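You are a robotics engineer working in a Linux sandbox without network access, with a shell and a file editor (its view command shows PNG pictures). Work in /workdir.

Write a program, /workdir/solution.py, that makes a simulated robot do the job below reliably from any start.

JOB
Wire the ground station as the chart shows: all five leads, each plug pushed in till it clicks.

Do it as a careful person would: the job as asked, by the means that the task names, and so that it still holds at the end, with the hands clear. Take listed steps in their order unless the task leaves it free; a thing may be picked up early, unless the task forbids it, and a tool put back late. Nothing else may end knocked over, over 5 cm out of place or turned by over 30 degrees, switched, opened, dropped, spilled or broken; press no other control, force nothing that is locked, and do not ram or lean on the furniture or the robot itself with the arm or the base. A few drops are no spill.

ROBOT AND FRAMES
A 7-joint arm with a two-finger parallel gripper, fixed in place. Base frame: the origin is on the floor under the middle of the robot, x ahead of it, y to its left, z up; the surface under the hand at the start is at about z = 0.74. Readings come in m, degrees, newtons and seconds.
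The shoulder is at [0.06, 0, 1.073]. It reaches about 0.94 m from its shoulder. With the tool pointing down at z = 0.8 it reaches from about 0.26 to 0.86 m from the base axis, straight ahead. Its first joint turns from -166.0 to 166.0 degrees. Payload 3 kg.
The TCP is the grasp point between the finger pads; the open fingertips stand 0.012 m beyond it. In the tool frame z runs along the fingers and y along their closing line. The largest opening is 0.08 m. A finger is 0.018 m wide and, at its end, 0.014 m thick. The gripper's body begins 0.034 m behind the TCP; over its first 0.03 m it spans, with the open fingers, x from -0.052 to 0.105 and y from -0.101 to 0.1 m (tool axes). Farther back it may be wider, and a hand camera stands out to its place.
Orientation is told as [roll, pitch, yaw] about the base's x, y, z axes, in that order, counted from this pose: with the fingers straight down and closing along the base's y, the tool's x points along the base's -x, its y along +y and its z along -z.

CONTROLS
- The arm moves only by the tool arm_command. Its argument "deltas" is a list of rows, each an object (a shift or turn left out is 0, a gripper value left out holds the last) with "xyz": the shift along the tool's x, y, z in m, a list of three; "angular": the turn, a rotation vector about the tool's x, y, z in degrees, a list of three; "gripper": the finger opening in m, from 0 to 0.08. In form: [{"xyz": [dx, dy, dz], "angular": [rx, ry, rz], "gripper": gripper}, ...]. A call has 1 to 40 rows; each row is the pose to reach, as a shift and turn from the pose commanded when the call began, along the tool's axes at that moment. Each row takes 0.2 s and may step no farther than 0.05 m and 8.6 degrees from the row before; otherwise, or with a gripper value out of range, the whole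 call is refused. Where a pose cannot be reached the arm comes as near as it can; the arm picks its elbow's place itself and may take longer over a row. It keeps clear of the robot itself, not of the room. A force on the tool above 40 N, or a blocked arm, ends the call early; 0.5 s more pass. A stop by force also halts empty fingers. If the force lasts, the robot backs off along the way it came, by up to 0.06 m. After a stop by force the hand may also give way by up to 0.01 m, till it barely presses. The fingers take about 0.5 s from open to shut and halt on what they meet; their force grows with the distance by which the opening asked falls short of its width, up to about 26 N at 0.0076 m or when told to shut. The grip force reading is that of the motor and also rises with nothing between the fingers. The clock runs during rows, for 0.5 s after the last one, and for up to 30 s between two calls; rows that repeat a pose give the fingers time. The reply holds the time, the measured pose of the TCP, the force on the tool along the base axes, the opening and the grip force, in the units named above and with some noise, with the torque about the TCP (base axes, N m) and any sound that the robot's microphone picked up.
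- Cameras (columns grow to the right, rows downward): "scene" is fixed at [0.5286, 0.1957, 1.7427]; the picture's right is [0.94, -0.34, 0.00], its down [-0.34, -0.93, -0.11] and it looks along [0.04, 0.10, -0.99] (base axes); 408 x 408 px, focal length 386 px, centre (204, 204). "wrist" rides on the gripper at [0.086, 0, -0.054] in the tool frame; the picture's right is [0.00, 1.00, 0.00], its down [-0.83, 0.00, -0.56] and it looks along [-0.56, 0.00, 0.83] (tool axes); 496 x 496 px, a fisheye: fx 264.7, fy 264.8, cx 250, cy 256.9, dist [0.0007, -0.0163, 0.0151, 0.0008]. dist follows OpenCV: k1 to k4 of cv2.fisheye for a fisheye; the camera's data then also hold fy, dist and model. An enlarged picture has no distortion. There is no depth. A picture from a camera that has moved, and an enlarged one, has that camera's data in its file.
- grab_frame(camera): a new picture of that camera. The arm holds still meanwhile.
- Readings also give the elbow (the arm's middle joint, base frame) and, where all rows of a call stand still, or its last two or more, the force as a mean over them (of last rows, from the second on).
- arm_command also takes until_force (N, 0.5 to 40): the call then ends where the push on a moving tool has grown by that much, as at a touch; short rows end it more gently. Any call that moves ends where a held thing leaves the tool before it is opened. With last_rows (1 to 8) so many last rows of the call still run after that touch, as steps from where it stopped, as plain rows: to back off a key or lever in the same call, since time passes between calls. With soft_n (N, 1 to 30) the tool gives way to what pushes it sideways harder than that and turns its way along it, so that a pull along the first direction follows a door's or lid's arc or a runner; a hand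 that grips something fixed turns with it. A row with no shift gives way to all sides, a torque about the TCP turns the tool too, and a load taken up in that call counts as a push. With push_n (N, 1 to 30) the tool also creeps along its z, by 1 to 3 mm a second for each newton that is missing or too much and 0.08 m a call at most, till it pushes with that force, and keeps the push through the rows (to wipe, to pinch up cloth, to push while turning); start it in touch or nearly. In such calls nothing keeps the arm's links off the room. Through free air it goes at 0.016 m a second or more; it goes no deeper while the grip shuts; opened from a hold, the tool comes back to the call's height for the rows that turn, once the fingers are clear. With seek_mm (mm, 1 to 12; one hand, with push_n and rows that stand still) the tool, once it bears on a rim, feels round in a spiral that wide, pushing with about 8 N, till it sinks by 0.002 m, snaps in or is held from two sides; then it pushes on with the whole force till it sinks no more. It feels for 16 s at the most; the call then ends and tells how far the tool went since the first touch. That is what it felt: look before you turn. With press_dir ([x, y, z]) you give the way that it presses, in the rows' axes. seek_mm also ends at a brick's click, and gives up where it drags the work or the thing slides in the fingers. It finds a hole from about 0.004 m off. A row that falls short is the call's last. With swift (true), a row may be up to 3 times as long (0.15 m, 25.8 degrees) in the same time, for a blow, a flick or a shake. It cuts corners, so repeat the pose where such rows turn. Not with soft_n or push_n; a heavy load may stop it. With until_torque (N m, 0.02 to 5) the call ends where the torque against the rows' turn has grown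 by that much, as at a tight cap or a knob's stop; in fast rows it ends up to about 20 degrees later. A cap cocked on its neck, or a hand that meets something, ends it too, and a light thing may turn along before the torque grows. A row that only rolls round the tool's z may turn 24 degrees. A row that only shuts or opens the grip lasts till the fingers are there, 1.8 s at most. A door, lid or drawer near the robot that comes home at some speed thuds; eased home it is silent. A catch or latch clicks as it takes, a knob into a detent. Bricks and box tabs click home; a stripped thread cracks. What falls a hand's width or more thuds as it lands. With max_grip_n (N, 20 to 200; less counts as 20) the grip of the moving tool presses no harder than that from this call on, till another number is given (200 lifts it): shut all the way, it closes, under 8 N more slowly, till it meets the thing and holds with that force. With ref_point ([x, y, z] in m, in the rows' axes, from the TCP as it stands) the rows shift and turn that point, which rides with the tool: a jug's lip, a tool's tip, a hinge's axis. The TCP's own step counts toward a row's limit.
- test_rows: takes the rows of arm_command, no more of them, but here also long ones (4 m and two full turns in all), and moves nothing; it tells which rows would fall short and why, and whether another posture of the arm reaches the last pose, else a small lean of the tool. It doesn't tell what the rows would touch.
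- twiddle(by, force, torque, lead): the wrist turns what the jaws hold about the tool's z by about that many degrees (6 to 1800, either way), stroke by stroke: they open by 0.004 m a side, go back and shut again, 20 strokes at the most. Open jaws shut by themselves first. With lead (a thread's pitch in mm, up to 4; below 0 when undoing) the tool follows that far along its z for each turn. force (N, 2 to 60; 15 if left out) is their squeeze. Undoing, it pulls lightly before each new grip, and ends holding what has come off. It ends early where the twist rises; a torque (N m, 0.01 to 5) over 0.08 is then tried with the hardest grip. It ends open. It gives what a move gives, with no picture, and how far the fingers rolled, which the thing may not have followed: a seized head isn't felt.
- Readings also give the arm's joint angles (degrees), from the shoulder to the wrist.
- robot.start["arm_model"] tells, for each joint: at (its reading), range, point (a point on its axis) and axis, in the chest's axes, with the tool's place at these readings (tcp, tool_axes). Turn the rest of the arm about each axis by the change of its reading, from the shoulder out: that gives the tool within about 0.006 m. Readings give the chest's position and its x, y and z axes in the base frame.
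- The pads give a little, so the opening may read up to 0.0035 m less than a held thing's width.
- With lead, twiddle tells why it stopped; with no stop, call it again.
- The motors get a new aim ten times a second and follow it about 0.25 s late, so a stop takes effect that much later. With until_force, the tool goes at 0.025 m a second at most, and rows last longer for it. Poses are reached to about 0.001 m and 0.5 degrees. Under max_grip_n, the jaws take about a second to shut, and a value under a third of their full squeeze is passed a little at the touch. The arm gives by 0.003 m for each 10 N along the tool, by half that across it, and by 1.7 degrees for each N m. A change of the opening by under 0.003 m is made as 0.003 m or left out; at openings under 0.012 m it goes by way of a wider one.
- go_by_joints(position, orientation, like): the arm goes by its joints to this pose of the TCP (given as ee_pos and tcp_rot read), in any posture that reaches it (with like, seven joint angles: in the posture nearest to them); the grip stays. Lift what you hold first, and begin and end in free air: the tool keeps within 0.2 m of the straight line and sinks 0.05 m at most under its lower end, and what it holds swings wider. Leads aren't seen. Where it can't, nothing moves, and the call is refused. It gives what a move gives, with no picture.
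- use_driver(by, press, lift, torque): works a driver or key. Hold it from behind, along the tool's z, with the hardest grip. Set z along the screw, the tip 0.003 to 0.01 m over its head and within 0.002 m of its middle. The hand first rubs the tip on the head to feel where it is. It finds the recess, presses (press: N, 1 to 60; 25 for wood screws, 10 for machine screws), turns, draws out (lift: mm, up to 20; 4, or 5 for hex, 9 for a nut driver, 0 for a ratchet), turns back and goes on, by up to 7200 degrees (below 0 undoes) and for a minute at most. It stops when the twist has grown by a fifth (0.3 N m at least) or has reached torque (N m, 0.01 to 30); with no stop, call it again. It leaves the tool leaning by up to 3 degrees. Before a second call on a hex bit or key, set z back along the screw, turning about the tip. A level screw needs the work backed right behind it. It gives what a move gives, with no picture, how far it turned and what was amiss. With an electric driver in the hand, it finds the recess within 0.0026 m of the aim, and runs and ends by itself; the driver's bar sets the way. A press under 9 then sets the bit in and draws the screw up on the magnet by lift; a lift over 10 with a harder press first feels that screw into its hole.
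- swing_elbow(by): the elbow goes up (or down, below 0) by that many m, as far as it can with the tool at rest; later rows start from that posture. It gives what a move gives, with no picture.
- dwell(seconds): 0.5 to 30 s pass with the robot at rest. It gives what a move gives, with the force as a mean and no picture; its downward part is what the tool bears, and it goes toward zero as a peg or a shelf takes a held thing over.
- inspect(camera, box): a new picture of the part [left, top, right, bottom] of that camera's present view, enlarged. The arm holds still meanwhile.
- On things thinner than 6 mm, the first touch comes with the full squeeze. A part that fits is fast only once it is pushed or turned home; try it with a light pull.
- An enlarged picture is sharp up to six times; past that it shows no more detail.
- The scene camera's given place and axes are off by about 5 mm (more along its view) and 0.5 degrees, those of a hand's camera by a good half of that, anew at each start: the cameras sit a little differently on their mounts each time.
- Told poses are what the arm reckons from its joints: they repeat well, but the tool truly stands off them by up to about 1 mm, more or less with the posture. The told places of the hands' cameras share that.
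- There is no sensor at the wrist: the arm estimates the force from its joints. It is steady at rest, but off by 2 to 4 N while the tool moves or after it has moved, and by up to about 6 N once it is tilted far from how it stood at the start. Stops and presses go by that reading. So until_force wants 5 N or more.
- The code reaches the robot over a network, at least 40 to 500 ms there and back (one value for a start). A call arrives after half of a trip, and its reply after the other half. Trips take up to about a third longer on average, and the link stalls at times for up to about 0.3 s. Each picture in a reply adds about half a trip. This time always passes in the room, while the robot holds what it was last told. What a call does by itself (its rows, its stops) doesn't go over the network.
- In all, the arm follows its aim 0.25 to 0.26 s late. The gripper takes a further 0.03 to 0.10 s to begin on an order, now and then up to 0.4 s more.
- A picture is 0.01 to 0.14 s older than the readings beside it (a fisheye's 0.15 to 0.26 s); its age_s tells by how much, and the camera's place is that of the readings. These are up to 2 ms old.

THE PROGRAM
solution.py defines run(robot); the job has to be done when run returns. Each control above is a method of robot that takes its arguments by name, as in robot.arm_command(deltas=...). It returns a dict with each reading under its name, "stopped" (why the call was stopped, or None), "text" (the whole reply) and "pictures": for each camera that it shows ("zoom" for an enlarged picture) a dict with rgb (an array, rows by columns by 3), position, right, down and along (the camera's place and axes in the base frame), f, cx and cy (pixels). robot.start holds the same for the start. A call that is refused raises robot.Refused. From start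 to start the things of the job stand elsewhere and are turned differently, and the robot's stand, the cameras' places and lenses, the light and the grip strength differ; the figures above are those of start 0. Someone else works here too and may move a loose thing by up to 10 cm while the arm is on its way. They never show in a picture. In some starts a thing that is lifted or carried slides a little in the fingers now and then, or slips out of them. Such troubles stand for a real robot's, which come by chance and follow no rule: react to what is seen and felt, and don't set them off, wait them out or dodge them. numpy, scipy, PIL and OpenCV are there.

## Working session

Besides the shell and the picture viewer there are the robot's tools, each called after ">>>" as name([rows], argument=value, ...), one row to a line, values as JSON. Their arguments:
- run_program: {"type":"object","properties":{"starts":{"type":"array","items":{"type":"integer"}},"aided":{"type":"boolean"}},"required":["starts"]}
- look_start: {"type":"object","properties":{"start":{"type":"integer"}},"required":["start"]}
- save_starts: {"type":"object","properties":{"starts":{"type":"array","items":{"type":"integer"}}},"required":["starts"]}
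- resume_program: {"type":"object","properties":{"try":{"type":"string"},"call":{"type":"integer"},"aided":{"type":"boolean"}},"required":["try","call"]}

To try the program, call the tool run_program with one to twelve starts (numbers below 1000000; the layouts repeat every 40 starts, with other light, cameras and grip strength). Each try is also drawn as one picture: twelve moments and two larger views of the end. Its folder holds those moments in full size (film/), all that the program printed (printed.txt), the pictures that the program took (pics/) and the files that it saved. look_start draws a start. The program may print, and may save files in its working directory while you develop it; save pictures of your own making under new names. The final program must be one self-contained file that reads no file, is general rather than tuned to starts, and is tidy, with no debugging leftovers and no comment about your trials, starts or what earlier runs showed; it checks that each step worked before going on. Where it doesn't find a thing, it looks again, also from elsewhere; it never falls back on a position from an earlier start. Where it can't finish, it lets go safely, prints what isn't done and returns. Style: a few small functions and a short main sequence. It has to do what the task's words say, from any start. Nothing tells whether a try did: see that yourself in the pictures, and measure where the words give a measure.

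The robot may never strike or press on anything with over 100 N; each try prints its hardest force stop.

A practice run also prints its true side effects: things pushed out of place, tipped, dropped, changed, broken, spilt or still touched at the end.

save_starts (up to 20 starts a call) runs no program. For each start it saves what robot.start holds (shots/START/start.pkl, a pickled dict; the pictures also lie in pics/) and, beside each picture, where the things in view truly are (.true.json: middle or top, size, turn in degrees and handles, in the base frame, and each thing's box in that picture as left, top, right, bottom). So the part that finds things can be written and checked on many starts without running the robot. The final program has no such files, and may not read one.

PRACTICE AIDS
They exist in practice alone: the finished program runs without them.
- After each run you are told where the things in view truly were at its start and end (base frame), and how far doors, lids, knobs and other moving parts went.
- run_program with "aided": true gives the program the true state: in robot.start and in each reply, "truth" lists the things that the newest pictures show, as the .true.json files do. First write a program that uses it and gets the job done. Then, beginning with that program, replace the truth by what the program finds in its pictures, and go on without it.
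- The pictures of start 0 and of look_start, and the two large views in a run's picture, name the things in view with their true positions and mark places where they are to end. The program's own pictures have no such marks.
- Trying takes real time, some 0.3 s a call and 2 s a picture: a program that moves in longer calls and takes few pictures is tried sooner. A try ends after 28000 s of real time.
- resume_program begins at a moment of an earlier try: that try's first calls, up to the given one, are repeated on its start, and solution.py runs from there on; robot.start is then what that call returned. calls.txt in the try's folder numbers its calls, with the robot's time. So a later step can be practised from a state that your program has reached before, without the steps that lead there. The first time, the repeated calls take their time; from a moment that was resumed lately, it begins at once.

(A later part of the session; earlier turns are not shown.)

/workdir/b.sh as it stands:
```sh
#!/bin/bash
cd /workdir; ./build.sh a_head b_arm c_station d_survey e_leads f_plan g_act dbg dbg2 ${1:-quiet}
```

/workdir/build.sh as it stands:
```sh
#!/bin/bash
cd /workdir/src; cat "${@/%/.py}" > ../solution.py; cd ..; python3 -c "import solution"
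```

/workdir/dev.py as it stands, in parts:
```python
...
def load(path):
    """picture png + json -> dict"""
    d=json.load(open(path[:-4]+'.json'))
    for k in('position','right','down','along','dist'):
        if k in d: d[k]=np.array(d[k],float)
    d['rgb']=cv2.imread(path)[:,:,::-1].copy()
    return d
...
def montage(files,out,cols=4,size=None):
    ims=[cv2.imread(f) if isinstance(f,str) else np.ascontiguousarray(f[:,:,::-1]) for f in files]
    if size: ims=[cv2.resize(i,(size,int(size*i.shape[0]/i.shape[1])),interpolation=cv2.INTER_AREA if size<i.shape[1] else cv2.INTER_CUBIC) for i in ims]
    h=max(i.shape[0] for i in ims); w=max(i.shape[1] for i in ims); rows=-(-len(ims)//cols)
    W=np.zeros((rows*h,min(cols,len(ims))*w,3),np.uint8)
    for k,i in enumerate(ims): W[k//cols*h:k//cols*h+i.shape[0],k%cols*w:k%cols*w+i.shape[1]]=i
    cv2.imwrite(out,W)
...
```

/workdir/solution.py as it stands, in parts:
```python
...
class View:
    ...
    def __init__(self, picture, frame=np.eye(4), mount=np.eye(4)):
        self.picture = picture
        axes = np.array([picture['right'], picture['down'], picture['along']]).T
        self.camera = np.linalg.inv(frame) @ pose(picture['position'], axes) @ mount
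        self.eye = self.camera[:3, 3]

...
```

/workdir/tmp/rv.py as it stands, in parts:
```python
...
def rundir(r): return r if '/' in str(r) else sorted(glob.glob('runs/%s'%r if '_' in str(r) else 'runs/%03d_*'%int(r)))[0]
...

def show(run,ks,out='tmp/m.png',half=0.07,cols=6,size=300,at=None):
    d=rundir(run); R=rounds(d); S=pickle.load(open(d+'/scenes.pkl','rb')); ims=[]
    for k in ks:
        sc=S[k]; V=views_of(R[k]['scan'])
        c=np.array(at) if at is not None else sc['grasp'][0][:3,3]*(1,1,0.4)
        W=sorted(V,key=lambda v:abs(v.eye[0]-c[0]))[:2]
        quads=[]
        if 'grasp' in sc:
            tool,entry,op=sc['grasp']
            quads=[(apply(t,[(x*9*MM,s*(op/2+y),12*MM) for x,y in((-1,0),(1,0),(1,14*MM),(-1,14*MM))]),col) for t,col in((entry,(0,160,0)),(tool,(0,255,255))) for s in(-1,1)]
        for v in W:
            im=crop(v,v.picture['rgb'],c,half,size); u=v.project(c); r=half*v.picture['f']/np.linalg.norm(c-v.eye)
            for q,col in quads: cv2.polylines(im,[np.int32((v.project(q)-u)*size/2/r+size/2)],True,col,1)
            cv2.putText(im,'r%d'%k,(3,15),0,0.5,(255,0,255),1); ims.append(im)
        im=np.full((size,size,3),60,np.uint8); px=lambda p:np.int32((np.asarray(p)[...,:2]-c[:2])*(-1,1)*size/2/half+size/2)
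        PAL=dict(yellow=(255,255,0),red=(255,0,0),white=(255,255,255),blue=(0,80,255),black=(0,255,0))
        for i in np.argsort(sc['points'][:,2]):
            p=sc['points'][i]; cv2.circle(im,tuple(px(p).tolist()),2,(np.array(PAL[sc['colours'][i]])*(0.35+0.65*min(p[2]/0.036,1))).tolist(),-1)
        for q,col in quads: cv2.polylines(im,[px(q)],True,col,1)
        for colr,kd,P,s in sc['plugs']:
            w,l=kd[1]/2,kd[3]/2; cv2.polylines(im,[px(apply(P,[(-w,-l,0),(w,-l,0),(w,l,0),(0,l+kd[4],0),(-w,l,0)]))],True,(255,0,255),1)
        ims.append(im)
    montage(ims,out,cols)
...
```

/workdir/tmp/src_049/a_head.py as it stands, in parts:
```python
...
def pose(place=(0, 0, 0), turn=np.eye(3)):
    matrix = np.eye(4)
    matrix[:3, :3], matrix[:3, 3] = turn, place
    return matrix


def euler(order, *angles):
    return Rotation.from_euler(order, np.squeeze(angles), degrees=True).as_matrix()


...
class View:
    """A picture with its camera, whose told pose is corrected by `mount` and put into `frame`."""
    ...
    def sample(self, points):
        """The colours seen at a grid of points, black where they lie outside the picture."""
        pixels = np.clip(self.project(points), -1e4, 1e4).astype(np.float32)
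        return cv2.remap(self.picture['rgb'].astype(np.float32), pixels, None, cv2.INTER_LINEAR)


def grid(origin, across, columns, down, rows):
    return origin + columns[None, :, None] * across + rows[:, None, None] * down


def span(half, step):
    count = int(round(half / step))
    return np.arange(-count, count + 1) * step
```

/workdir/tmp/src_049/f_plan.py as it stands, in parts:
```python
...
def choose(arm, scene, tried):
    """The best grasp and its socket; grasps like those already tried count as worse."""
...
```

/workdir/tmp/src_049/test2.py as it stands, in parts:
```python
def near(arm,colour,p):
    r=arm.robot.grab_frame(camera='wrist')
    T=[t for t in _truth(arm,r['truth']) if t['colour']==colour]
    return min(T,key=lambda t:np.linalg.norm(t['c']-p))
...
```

```bash
cd /workdir && cp solution.py tmp/final_050.py && cat tmp/rv.py && cat > tmp/t_m.py <<'EOF'
# montage of raw zoom pictures of a run: t_m.py RUN first last [filter]
import sys,glob,json,os,numpy as np,cv2
d=glob.glob('runs/'+sys.argv[1]+'*')[0]
fs=sorted(glob.glob(d+'/pics/*_zoom.json'),key=lambda f:int(os.path.basename(f).split('_')[0]))
rows=[]
for f in fs:
    j=json.load(open(f)); n=int(os.path.basename(f).split('_')[0]); rows.append((n,j['f'],j['position'][2]))
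sel=[r for r in rows if int(sys.argv[2])<=r[0]<=int(sys.argv[3]) and eval(sys.argv[4],{},dict(n=r[0],f=r[1],z=r[2]))]
print(len(sel),[(n,round(f),round(z,3)) for n,f,z in sel][:80])
S=int(sys.argv[5]) if len(sys.argv)>5 else 200; C=1600//S
ims=[]
for n,f,z in sel:
    im=cv2.resize(cv2.imread(d+'/pics/%03d_zoom.png'%n),(S,S),interpolation=cv2.INTER_AREA); cv2.putText(im,str(n),(3,14),0,0.5,(255,0,255),2); ims.append(im)
while len(ims)%C: ims.append(np.zeros((S,S,3),np.uint8))
cv2.imwrite('tmp/m.png',np.vstack([np.hstack(ims[i:i+C]) for i in range(0,len(ims),C)]))
EOF
./py tmp/t_m.py 050_start194 60 1800 "z<0.9" 200
```

```text
from dev import *
import sys,time
g=lib('a_head','b_arm','c_station','d_survey','e_leads','f_plan'); globals().update({k:v for k,v in g.items() if k not in('project',)})
def rundir(r): return r if '/' in str(r) else sorted(glob.glob('runs/%s'%r if '_' in str(r) else 'runs/%03d_*'%int(r)))[0]
def views_of(ls): return [LeadView(View(load(l['file']),l['frame'],l['mount'])) for l in ls]
def rounds(d):
    L=runlog(rundir(d)); out=[]; prev=None
    for l in L:
        if l['tag']=='scan':
            if prev!='scan' or len(out[-1]['scan'])==6: out.append(dict(scan=[],other=[]))
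            out[-1]['scan'].append(l)
        elif out: out[-1]['other'].append(l)
        prev=l['tag']
    return out
def outline(v,p,colour=(255,0,255),im=None,n=2):
    im=v.picture['rgb'].copy() if im is None else im
    cs,_=cv2.findContours(silhouette(v,plug_parts(p.kind)[:n],p.pose),cv2.RETR_EXTERNAL,cv2.CHAIN_APPROX_NONE); cv2.drawContours(im,cs,-1,colour,1); return im
def crop(v,im,c,half,size=300):
    u=v.project(np.array(c)); r=half*v.picture['f']/np.linalg.norm(c-v.eye)
    M=np.array([[size/2/r,0,size/2-u[0]*size/2/r],[0,size/2/r,size/2-u[1]*size/2/r]])
    return cv2.warpAffine(im,M,(size,size),flags=cv2.INTER_CUBIC)

def show(run,ks,out='tmp/m.png',half=0.07,cols=6,size=300,at=None):
    d=rundir(run); R=rounds(d); S=pickle.load(open(d+'/scenes.pkl','rb')); ims=[]
    for k in ks:
        sc=S[k]; V=views_of(R[k]['scan'])
        c=np.array(at) if at is not None else sc['grasp'][0][:3,3]*(1,1,0.4)
        W=sorted(V,key=lambda v:abs(v.eye[0]-c[0]))[:2]
        quads=[]
        if 'grasp' in sc:
            tool,entry,op=sc['grasp']
            quads=[(apply(t,[(x*9*MM,s*(op/2+y),12*MM) for x,y in((-1,0),(1,0),(1,14*MM),(-1,14*MM))]),col) for t,col in((entry,(0,160,0)),(tool,(0,255,255))) for s in(-1,1)]
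        for v in W:
            im=crop(v,v.picture['rgb'],c,half,size); u=v.project(c); r=half*v.picture['f']/np.linalg.norm(c-v.eye)
            for q,col in quads: cv2.polylines(im,[np.int32((v.project(q)-u)*size/2/r+size/2)],True,col,1)
            cv2.putText(im,'r%d'%k,(3,15),0,0.5,(255,0,255),1); ims.append(im)
        im=np.full((size,size,3),60,np.uint8); px=lambda p:np.int32((np.asarray(p)[...,:2]-c[:2])*(-1,1)*size/2/half+size/2)
        PAL=dict(yellow=(255,255,0),red=(255,0,0),white=(255,255,255),blue=(0,80,255),black=(0,255,0))
        for i in np.argsort(sc['points'][:,2]):
            p=sc['points'][i]; cv2.circle(im,tuple(px(p).tolist()),2,(np.array(PAL[sc['colours'][i]])*(0.35+0.65*min(p[2]/0.036,1))).tolist(),-1)
        for q,col in quads: cv2.polylines(im,[px(q)],True,col,1)
        for colr,kd,P,s in sc['plugs']:
            w,l=kd[1]/2,kd[3]/2; cv2.polylines(im,[px(apply(P,[(-w,-l,0),(w,-l,0),(w,l,0),(0,l+kd[4],0),(-w,l,0)]))],True,(255,0,255),1)
        ims.append(im)
    montage(ims,out,cols)
def overview(run,k,size=(900,420)):
    V=views_of(rounds(run)[k]['scan']); V.sort(key=lambda v:v.eye[0])
    P=grid(np.array([0.25,-0.12,0.015]),-X,span(0.33,0.66/size[0]),Y,span(0.33*size[1]/size[0],0.66/size[0]))
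    W=[V[0],V[2],V[4]]; near=np.argmin([abs(P[...,0]-v.eye[0]) for v in W],0)
    S=[v.sample(P) for v in W]; im=np.choose(near[...,None],S).astype(np.uint8)
    cv2.putText(im,'%s r%d'%(run,k),(3,15),0,0.5,(255,0,255),1); return im
if __name__=='__main__':
    if sys.argv[1]=='o': montage([overview(sys.argv[2],int(k)) for k in sys.argv[3:]],'tmp/m.png',2)
    else: show(sys.argv[1],[int(k) for k in sys.argv[2:]])
61 [(96, 957, 0.805), (99, 957, 0.847), (134, 960, 0.805), (138, 960, 0.846), (171, 957, 0.797), (175, 957, 0.839), (207, 960, 0.805), (210, 960, 0.848), (245, 962, 0.809), (249, 962, 0.849), (258, 962, 0.848), (291, 954, 0.806), (294, 954, 0.848), (353, 960, 0.806), (356, 960, 0.848), (389, 950, 0.808), (393, 950, 0.848), (847, 924, 0.806), (851, 924, 0.845), (861, 924, 0.846), (871, 924, 0.847), (881, 924, 0.846), (891, 924, 0.845), (901, 924, 0.845), (912, 924, 0.847), (988, 939, 0.806), (991, 939, 0.847), (1001, 939, 0.847), (1012, 939, 0.847), (1022, 939, 0.846), (1032, 939, 0.847), (1042, 939, 0.847), (1052, 939, 0.847), (1102, 936, 0.806), (1105, 936, 0.847), (1115, 936, 0.846), (1125, 936, 0.847), (1136, 936, 0.847), (1146, 936, 0.847), (1155, 936, 0.846), (1165, 936, 0.846), (1199, 931, 0.806), (1202, 931, 0.846), (1212, 931, 0.846), (1306, 977, 0.806), (1309, 977, 0.851), (1320, 977, 0.85), (1364, 917, 0.805), (1367, 917, 0.844), (1377, 917, 0.844), (1403, 924, 0.805), (1406, 924, 0.846), (1416, 924, 0.844), (1426, 924, 0.847), (1436, 924, 0.846), (1446, 924, 0.844), (1454, 924, 0.845), (1464, 924, 0.845), (1566, 943, 0.806), (1569, 943, 0.846), (1579, 943, 0.846)]
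```

View /workdir/tmp/m.png

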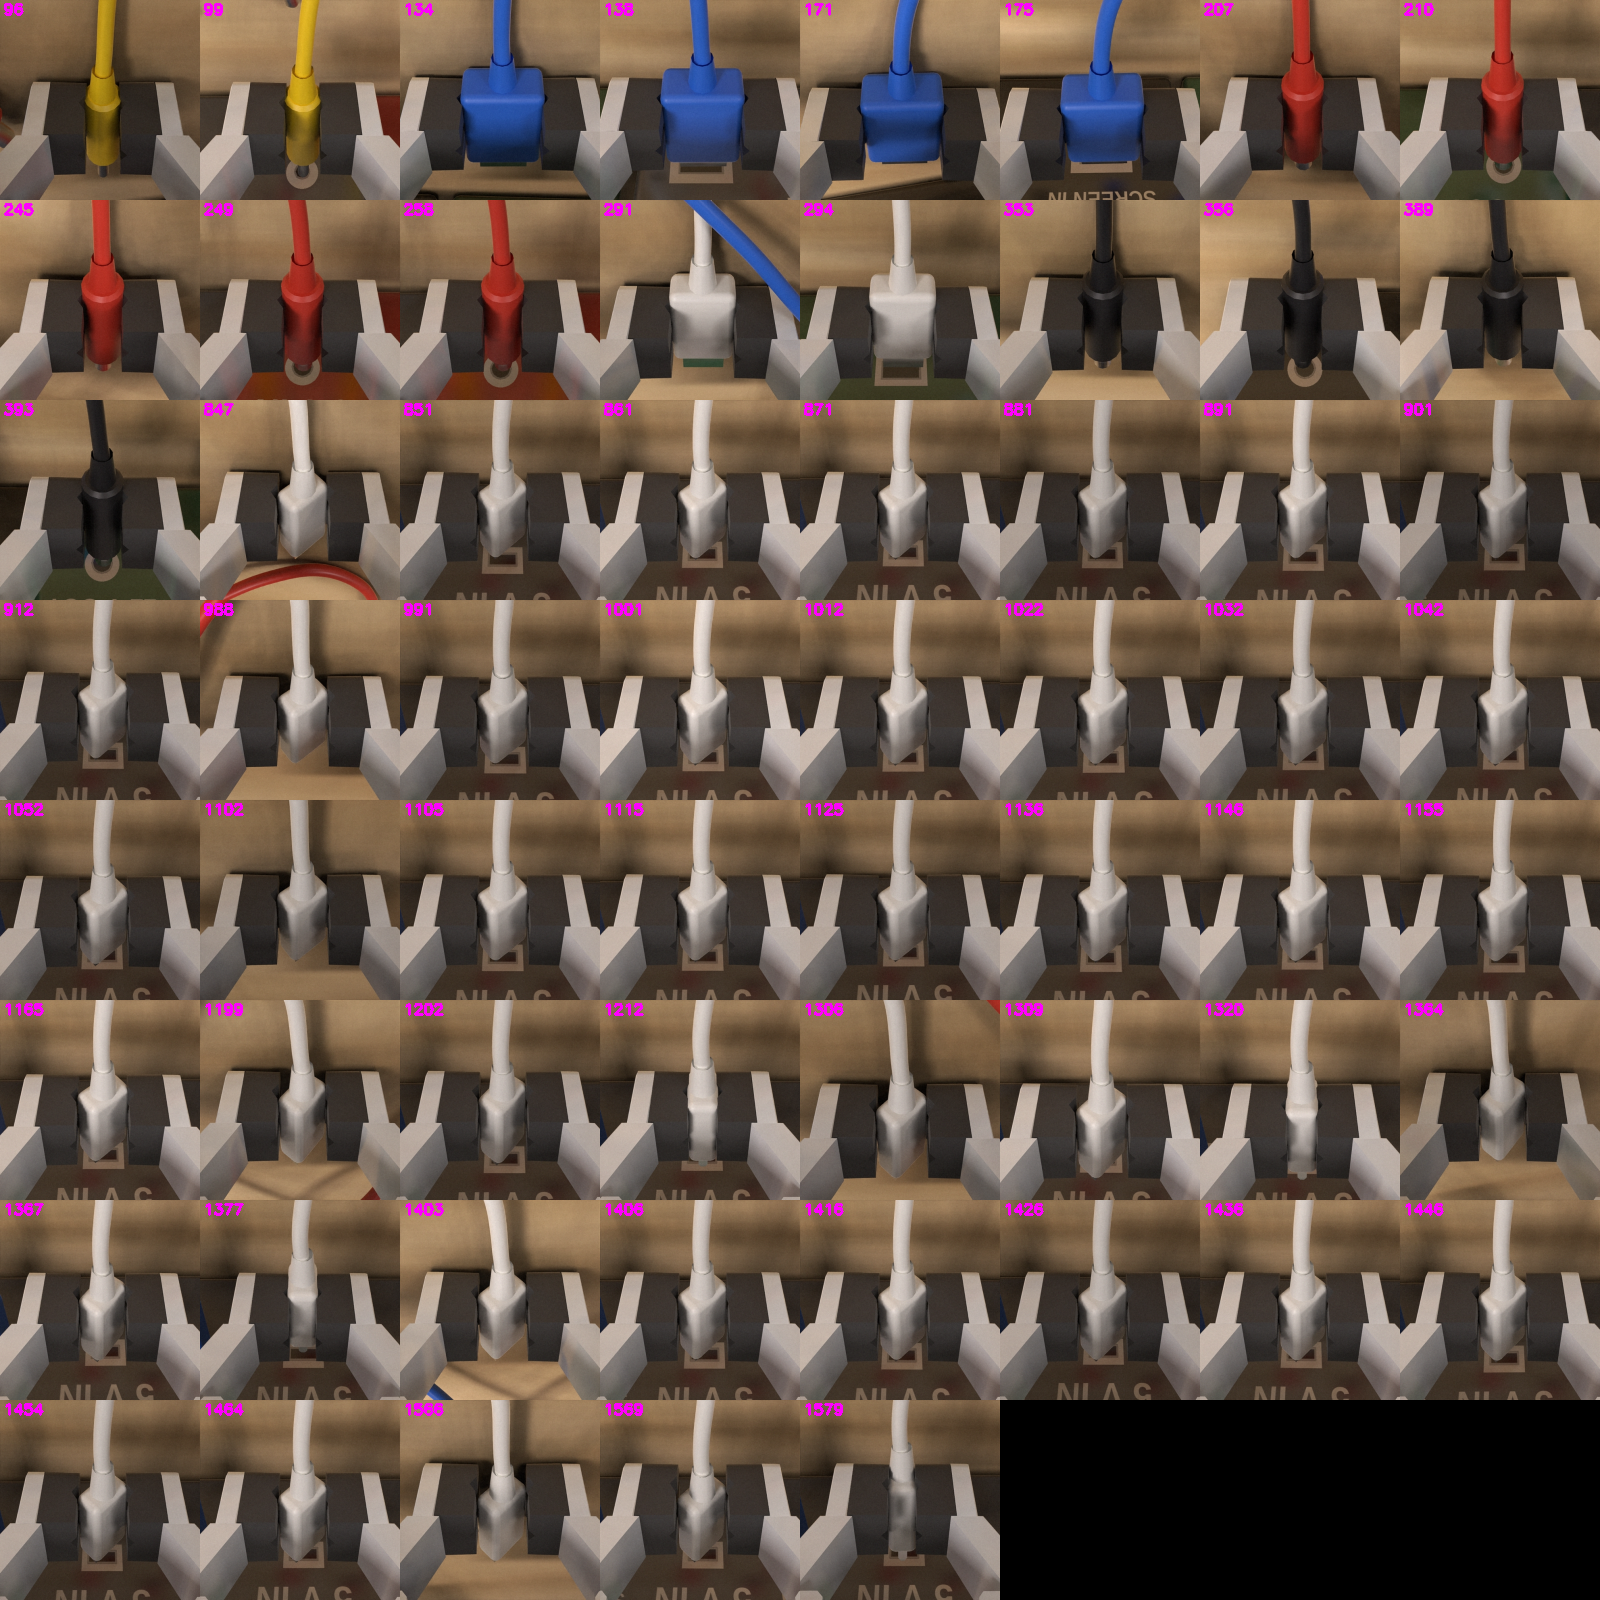

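```bash
cd /workdir && cat tmp/dev.py | head -60; cat > tmp/t_fo.py <<'EOF'
# overviews of a final-build run: t_fo.py RUN x0 y0 yaw k...   (x0,y0: middle of the seated first plug)
from rv import *
import json,os
d=rundir(sys.argv[1]); yaw=float(sys.argv[4]); T=euler('z',yaw)
frame=pose(np.array([float(sys.argv[2]),float(sys.argv[3]),0.74])+0.0135*T[:,1],T)
fs=sorted(glob.glob(d+'/pics/*_zoom.json'),key=lambda f:int(os.path.basename(f).split('_')[0]))
R=[]
for f in fs:
    j=json.load(open(f)); n=int(os.path.basename(f).split('_')[0])
    if n>31 and j['position'][2]>0.93:
        if not R or len(R[-1])==6: R.append([])
        R[-1].append((n,f))
print([(k,r[0][0]) for k,r in enumerate(R)])
def ov(k,size=(530,330)):
    V=[View(load(f[:-5]),frame) for n,f in R[k]]; V.sort(key=lambda v:v.eye[0])
    P=grid(np.array([0.16,-0.11,0.015]),-X,span(0.22,0.44/size[0]),Y,span(0.22*size[1]/size[0],0.44/size[0]))
    W=[V[0],V[2],V[4]]; near=np.argmin([abs(P[...,0]-v.eye[0]) for v in W],0)
    S=[v.sample(P) for v in W]; im=np.choose(near[...,None],S).astype(np.uint8)
    cv2.putText(im,'r%d n%d'%(k,R[k][0][0]),(3,15),0,0.5,(255,0,255),2); return im
montage([ov(int(k)) for k in sys.argv[5:]],'tmp/m.png',3)
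EOF
./py tmp/t_fo.py 050_start194 0.344 0.652 -45 0 6 7 9 10 11 12 14 16 18 20 22 24 25 26
```

```text
[(0, 35), (1, 73), (2, 113), (3, 150), (4, 187), (5, 224), (6, 271), (7, 306), (8, 334), (9, 368), (10, 405), (11, 418), (12, 447), (13, 459), (14, 484), (15, 511), (16, 538), (17, 564), (18, 588), (19, 600), (20, 625), (21, 637), (22, 661), (23, 683), (24, 704), (25, 728), (26, 740), (27, 761), (28, 784), (29, 806), (30, 828), (31, 927), (32, 948), (33, 971), (34, 1067), (35, 1086), (36, 1180), (37, 1219), (38, 1241), (39, 1266), (40, 1288), (41, 1326), (42, 1345), (43, 1385), (44, 1480), (45, 1503), (46, 1525), (47, 1547), (48, 1586), (49, 1605), (50, 1627), (51, 1648), (52, 1670), (53, 1694), (54, 1716), (55, 1738), (56, 1761), (57, 1785), (58, 1807), (59, 1829), (60, 1849)]cat: tmp/dev.py: No such file or directory
Traceback (most recent call last):
  File "/workdir/tmp/t_fo.py", line 20, in <module>
    montage([ov(int(k)) for k in sys.argv[5:]],'tmp/m.png',3)
             ~~^^^^^^^^
  File "/workdir/tmp/t_fo.py", line 15, in ov
    V=[View(load(f[:-5]),frame) for n,f in R[k]]; V.sort(key=lambda v:v.eye[0])
            ~~~~^^^^^^^^
  File "/workdir/dev.py", line 4, in load
    d=json.load(open(path[:-4]+'.json'))
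                ~~~~^^^^^^^^^^^^^^^^^^^
FileNotFoundError: [Errno 2] No such file or directory: 'runs/050_start194/pics/035_.json'
```

```bash
cd /workdir && sed -i "s/load(f\[:-5\])/load(f[:-5]+'.png')/; s/^print(\[(k,r.*$/print(len(R))/" tmp/t_fo.py && cat dev.py && ./py tmp/t_fo.py 050_start194 0.344 0.652 -45 0 6 7 9 10 11 12 14 16 18 20 22 24 27 30
```

```text
import json,pickle,glob,numpy as np,cv2
def load(path):
    """picture png + json -> dict"""
    d=json.load(open(path[:-4]+'.json'))
    for k in('position','right','down','along','dist'):
        if k in d: d[k]=np.array(d[k],float)
    d['rgb']=cv2.imread(path)[:,:,::-1].copy()
    return d
def start(s): return pickle.load(open(f'/workdir/shots/{s}/start.pkl','rb'))
def truth(s):
    T={}
    for c in('scene','wrist'):
        for t in json.load(open(f'/workdir/shots/{s}/pics/000_{c}.true.json'))['things']:
            T[(t['name'],tuple(t['centre']))]=t
    return list(T.values())
def axes(p): return np.array([p['right'],p['down'],p['along']])
def project(p,X):
    c=(np.asarray(X,float)-p['position'])@axes(p).T
    if p.get('model')=='fisheye':
        r=np.hypot(c[...,0],c[...,1]); t=np.arctan2(r,c[...,2]); k=p['dist']
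        td=t*(1+k[0]*t**2+k[1]*t**4+k[2]*t**6+k[3]*t**8); s=td/np.maximum(r,1e-9)
    else: s=1/c[...,2]
    return np.stack([p['cx']+p['f']*c[...,0]*s,p['cy']+p.get('fy',p['f'])*c[...,1]*s],-1)
def ray(p,uv):
    uv=np.asarray(uv,float)
    x=(uv[...,0]-p['cx'])/p['f']; y=(uv[...,1]-p['cy'])/p.get('fy',p['f'])
    if p.get('model')=='fisheye':
        td=np.hypot(x,y); t=td.copy(); k=p['dist']
        for _ in range(10): t=td/(1+k[0]*t**2+k[1]*t**4+k[2]*t**6+k[3]*t**8)
        s=np.sin(t)/np.maximum(td,1e-9); c=np.stack([x*s,y*s,np.cos(t)],-1)
    else:
        c=np.stack([x,y,np.ones_like(x)],-1); c/=np.linalg.norm(c,axis=-1,keepdims=True)
    return c@axes(p)
def onz(p,uv,z):
    d=ray(p,uv); return p['position']+d*((z-p['position'][2])/d[...,2])[...,None]
def save(path,rgb): cv2.imwrite(path,np.ascontiguousarray(rgb[:,:,::-1]))
def montage(files,out,cols=4,size=None):
    ims=[cv2.imread(f) if isinstance(f,str) else np.ascontiguousarray(f[:,:,::-1]) for f in files]
    if size: ims=[cv2.resize(i,(size,int(size*i.shape[0]/i.shape[1])),interpolation=cv2.INTER_AREA if size<i.shape[1] else cv2.INTER_CUBIC) for i in ims]
    h=max(i.shape[0] for i in ims); w=max(i.shape[1] for i in ims); rows=-(-len(ims)//cols)
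    W=np.zeros((rows*h,min(cols,len(ims))*w,3),np.uint8)
    for k,i in enumerate(ims): W[k//cols*h:k//cols*h+i.shape[0],k%cols*w:k%cols*w+i.shape[1]]=i
    cv2.imwrite(out,W)
from scipy.spatial.transform import Rotation as Rot
np.set_printoptions(suppress=True,linewidth=160,legacy='1.25')
def warp(p,c,a,b,w,h,res):
    X=c+(np.arange(w)-(w-1)/2)[None,:,None]*res*a+(np.arange(h)-(h-1)/2)[:,None,None]*res*b
    uv=project(p,X).astype(np.float32)
    return cv2.remap(p['rgb'],uv[...,0],uv[...,1],cv2.INTER_CUBIC)
def fix(p,x):
    A=axes(p); A2=Rot.from_rotvec(x[3:6]).as_matrix().T@A
    return dict(p,position=p['position']+x[:3]@A,right=A2[0],down=A2[1],along=A2[2])
import importlib.util,os
def lib(*names):
    g={}
    for n in names: exec(compile(open(f'/workdir/src/{n}.py').read(),n,'exec'),g)
    return g
def runlog(run):
    d=glob.glob(f'/workdir/runs/{int(run):03d}_*')[0] if str(run).isdigit() else run
    L=pickle.load(open(d+'/log.pkl','rb'))
    F=sorted(glob.glob(d+'/pics/*_zoom.png'),key=lambda f:int(os.path.basename(f).split('_')[0]))
    for l,f in zip(L,F[len(F)-len(L):]): l['file']=f; l['run']=os.path.basename(d)
    return L
61
```

View /workdir/tmp/m.png

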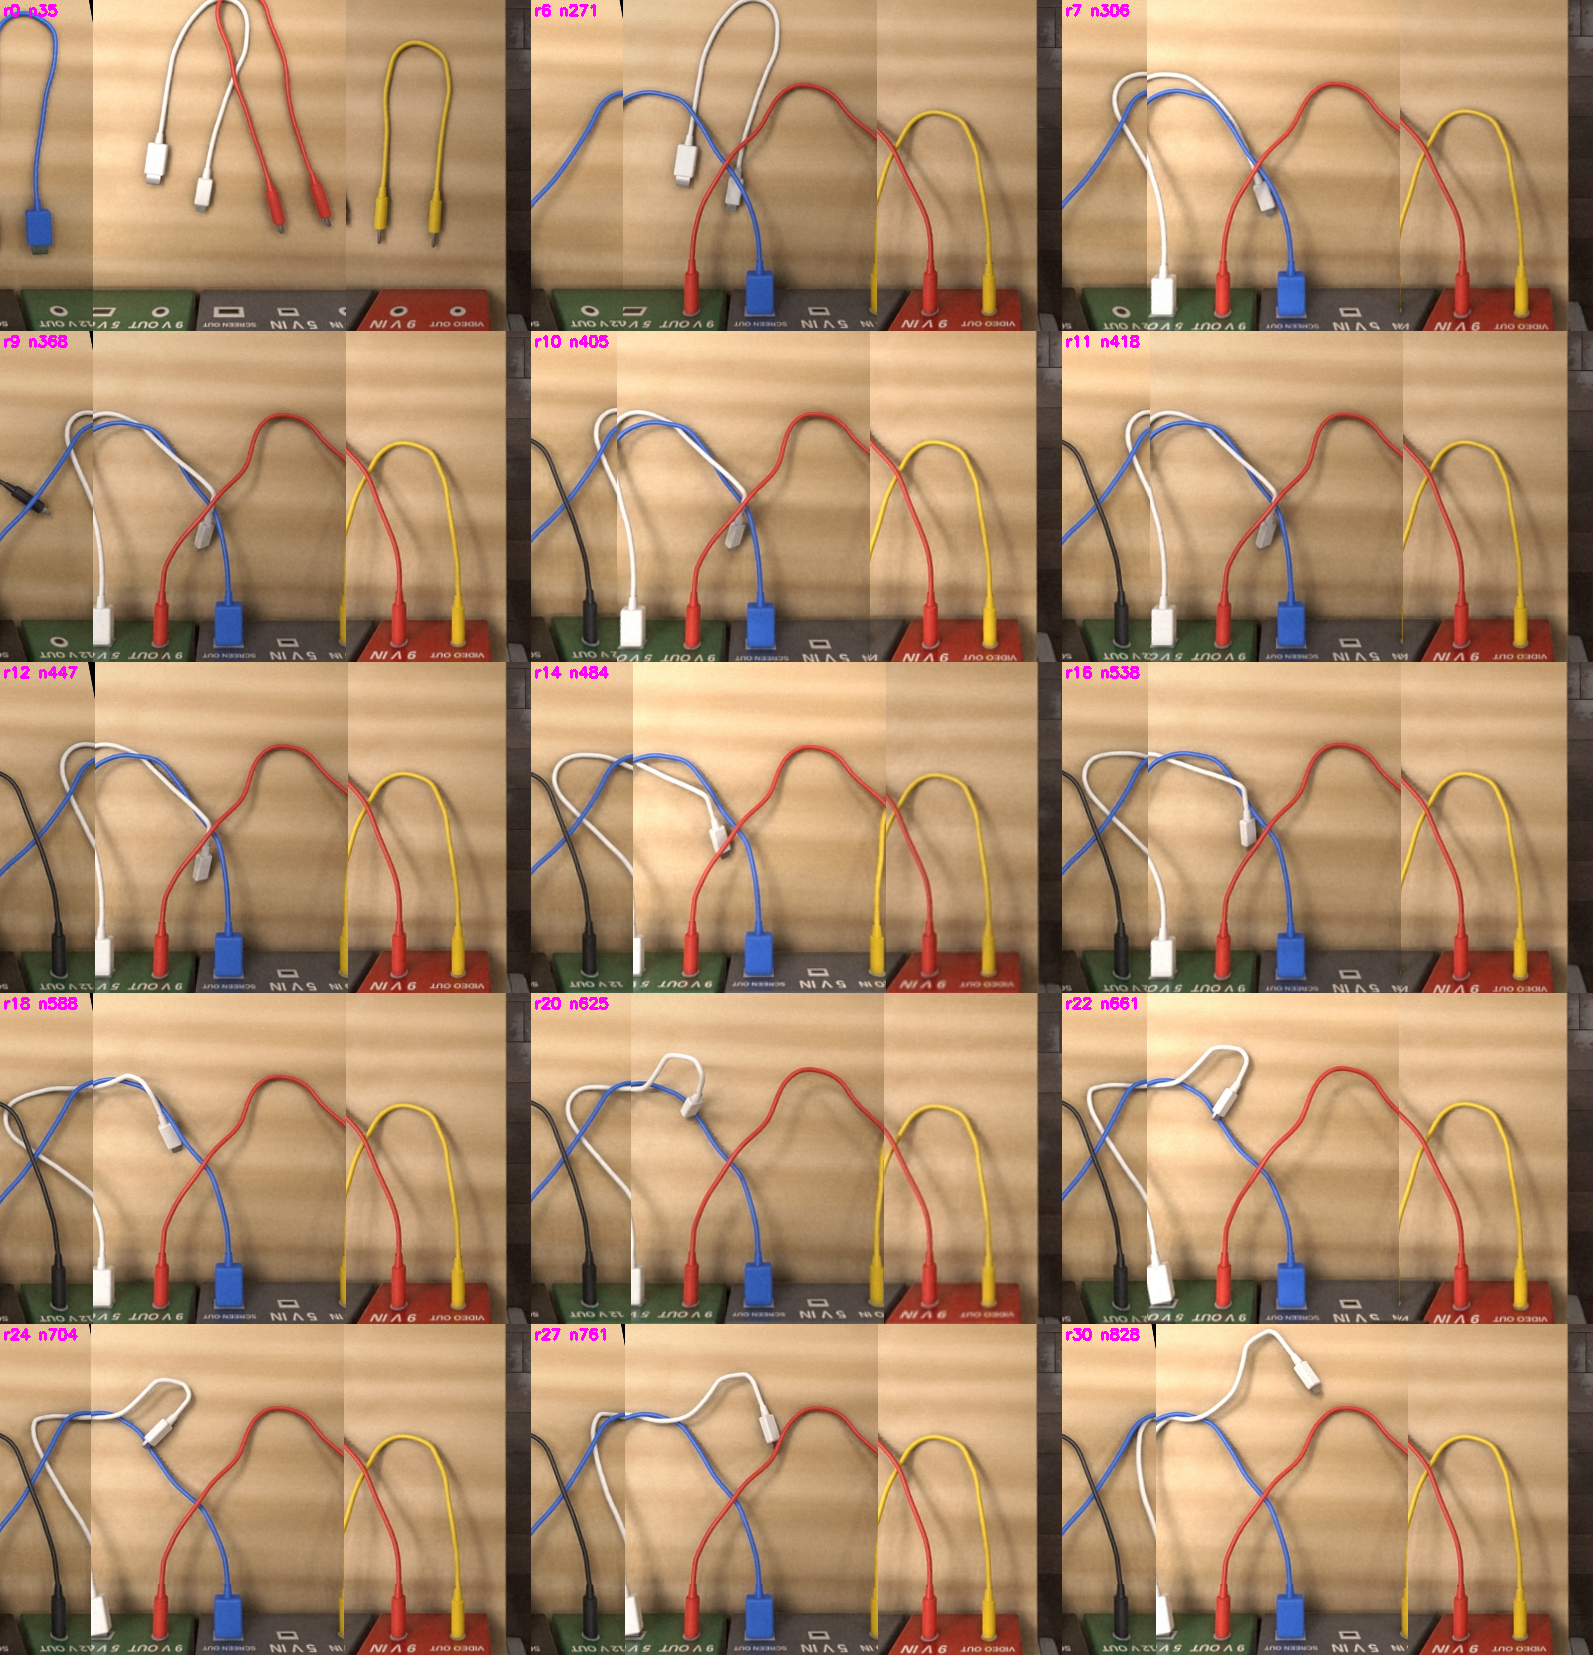

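```bash
cd /workdir && ./py tmp/t_fo.py 050_start231 0.344 0.652 -45 0 2 3 4 5 6 7 8 9 10 11 12 13 14 15
```

```text
40
```

View /workdir/tmp/m.png

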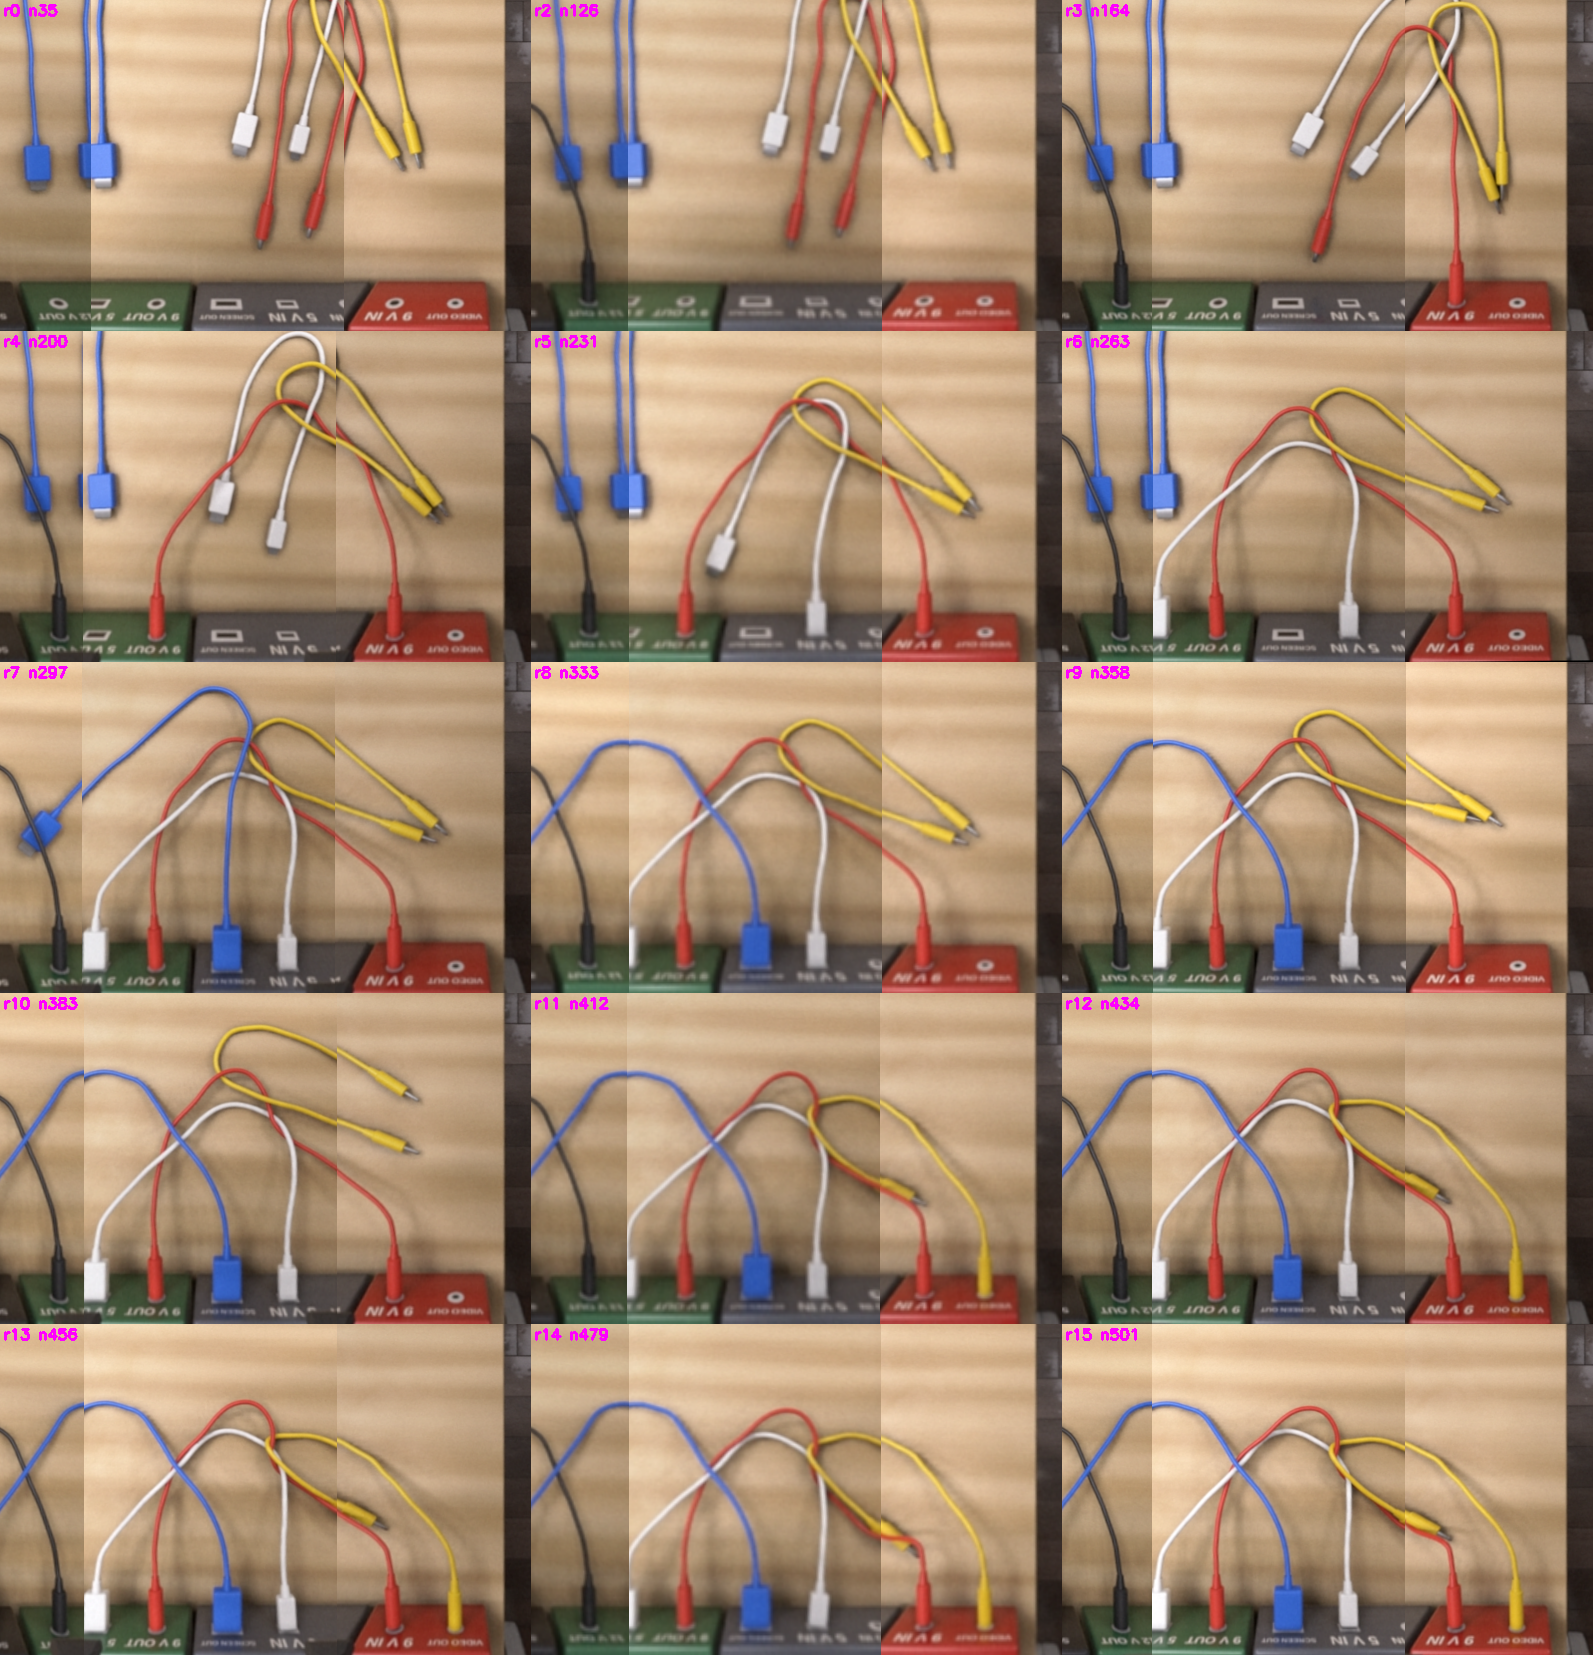

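```bash
cd /workdir && sed -i 's/np.array(\[0.16,-0.11,0.015\]),-X,span(0.22,0.44\/size\[0\]),Y,span(0.22\*size\[1\]\/size\[0\],0.44\/size\[0\])/np.array(C),-X,span(H,2*H\/size[0]),Y,span(H*size[1]\/size[0],2*H\/size[0])/; s/^def ov(k,size=(530,330))/C=eval(os.environ.get("C","0.16,-0.11,0.015")); H=float(os.environ.get("H",0.22)); SZ=eval(os.environ.get("SZ","530,330"))\ndef ov(k,size=SZ)/; s/.tmp\/m.png.,3)/"tmp\/m.png",1600\/\/SZ[0])/' tmp/t_fo.py && C=0.1,-0.08,0.015 H=0.13 SZ=320,260 ./py tmp/t_fo.py 050_start231 0.344 0.652 -45 16 17 18 19 20 21 22 23 24 25 26 27 28 29 30 31 32 33 34 35 36 37 38 39
```

```text
40
```

View /workdir/tmp/m.png

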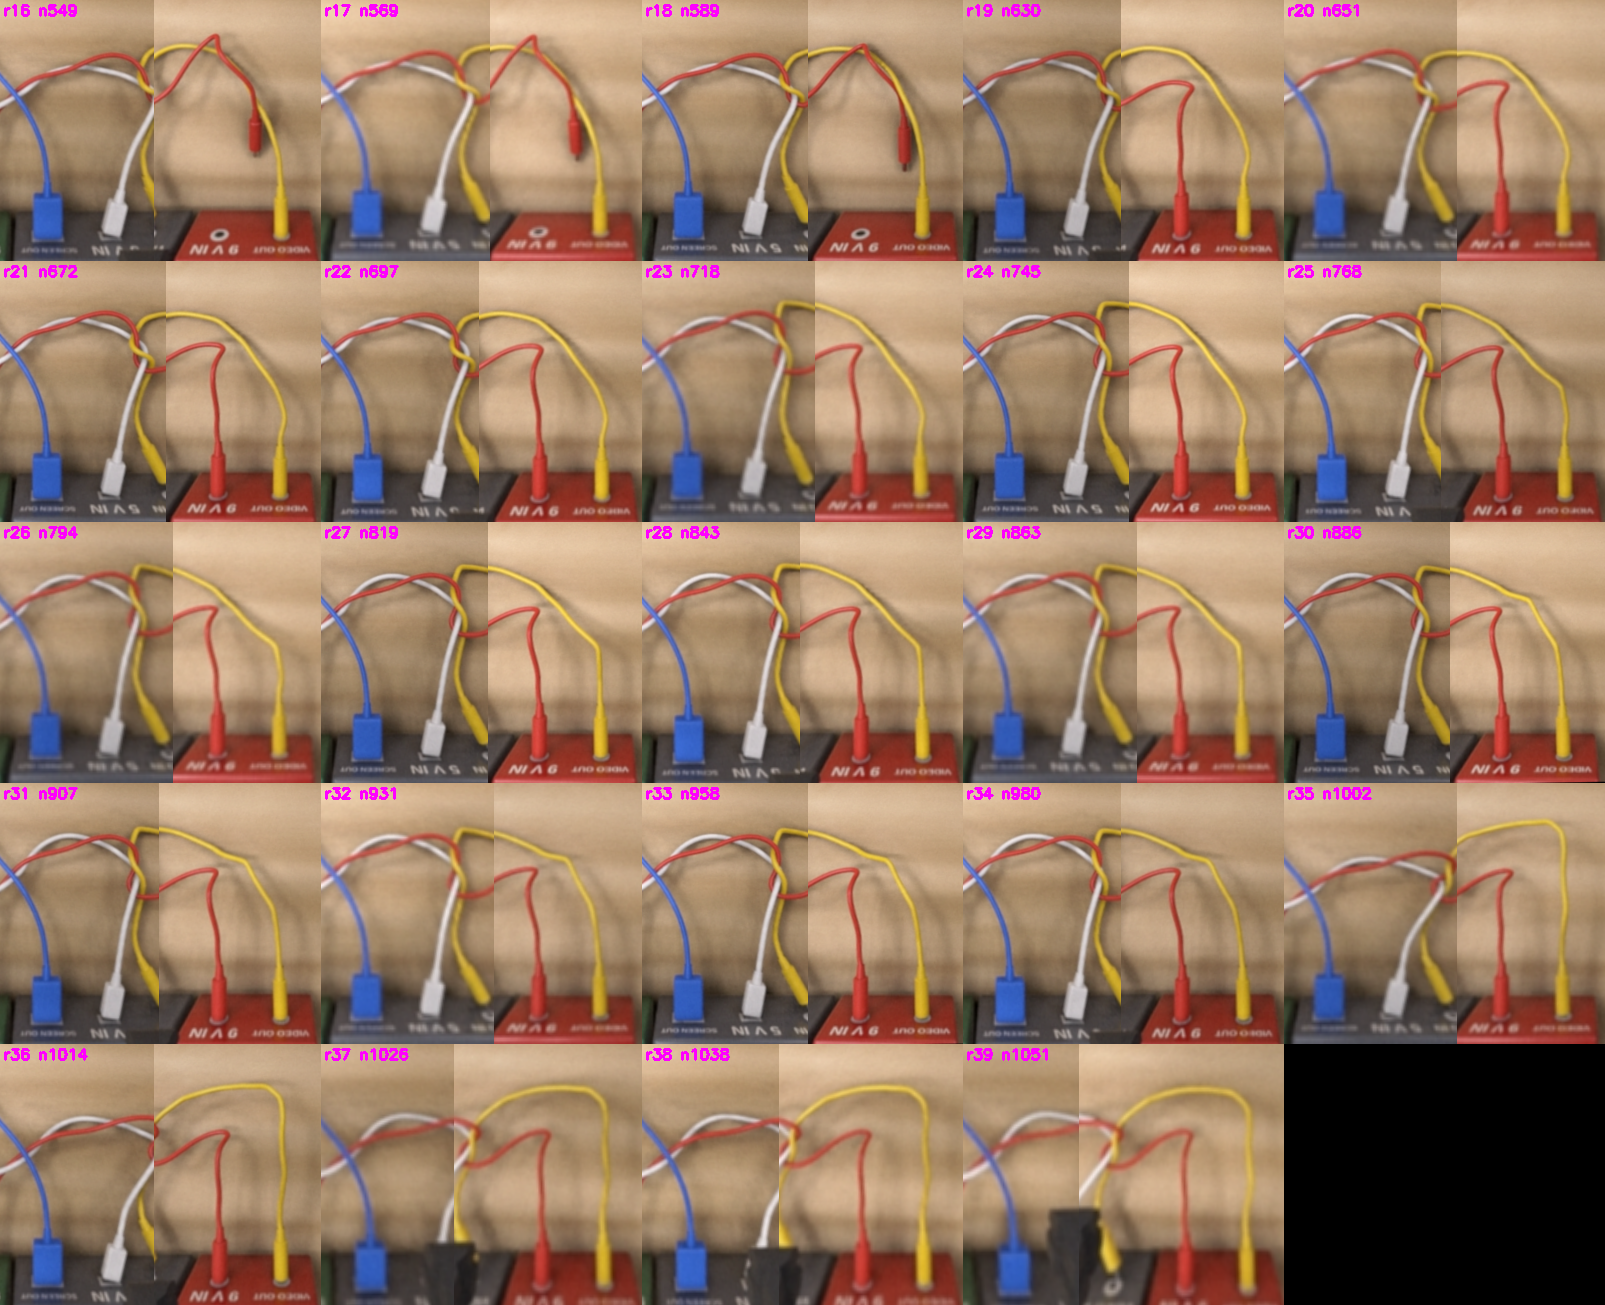

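```bash
cd /workdir && ./b.sh verbose
```

```text
(no output)
```

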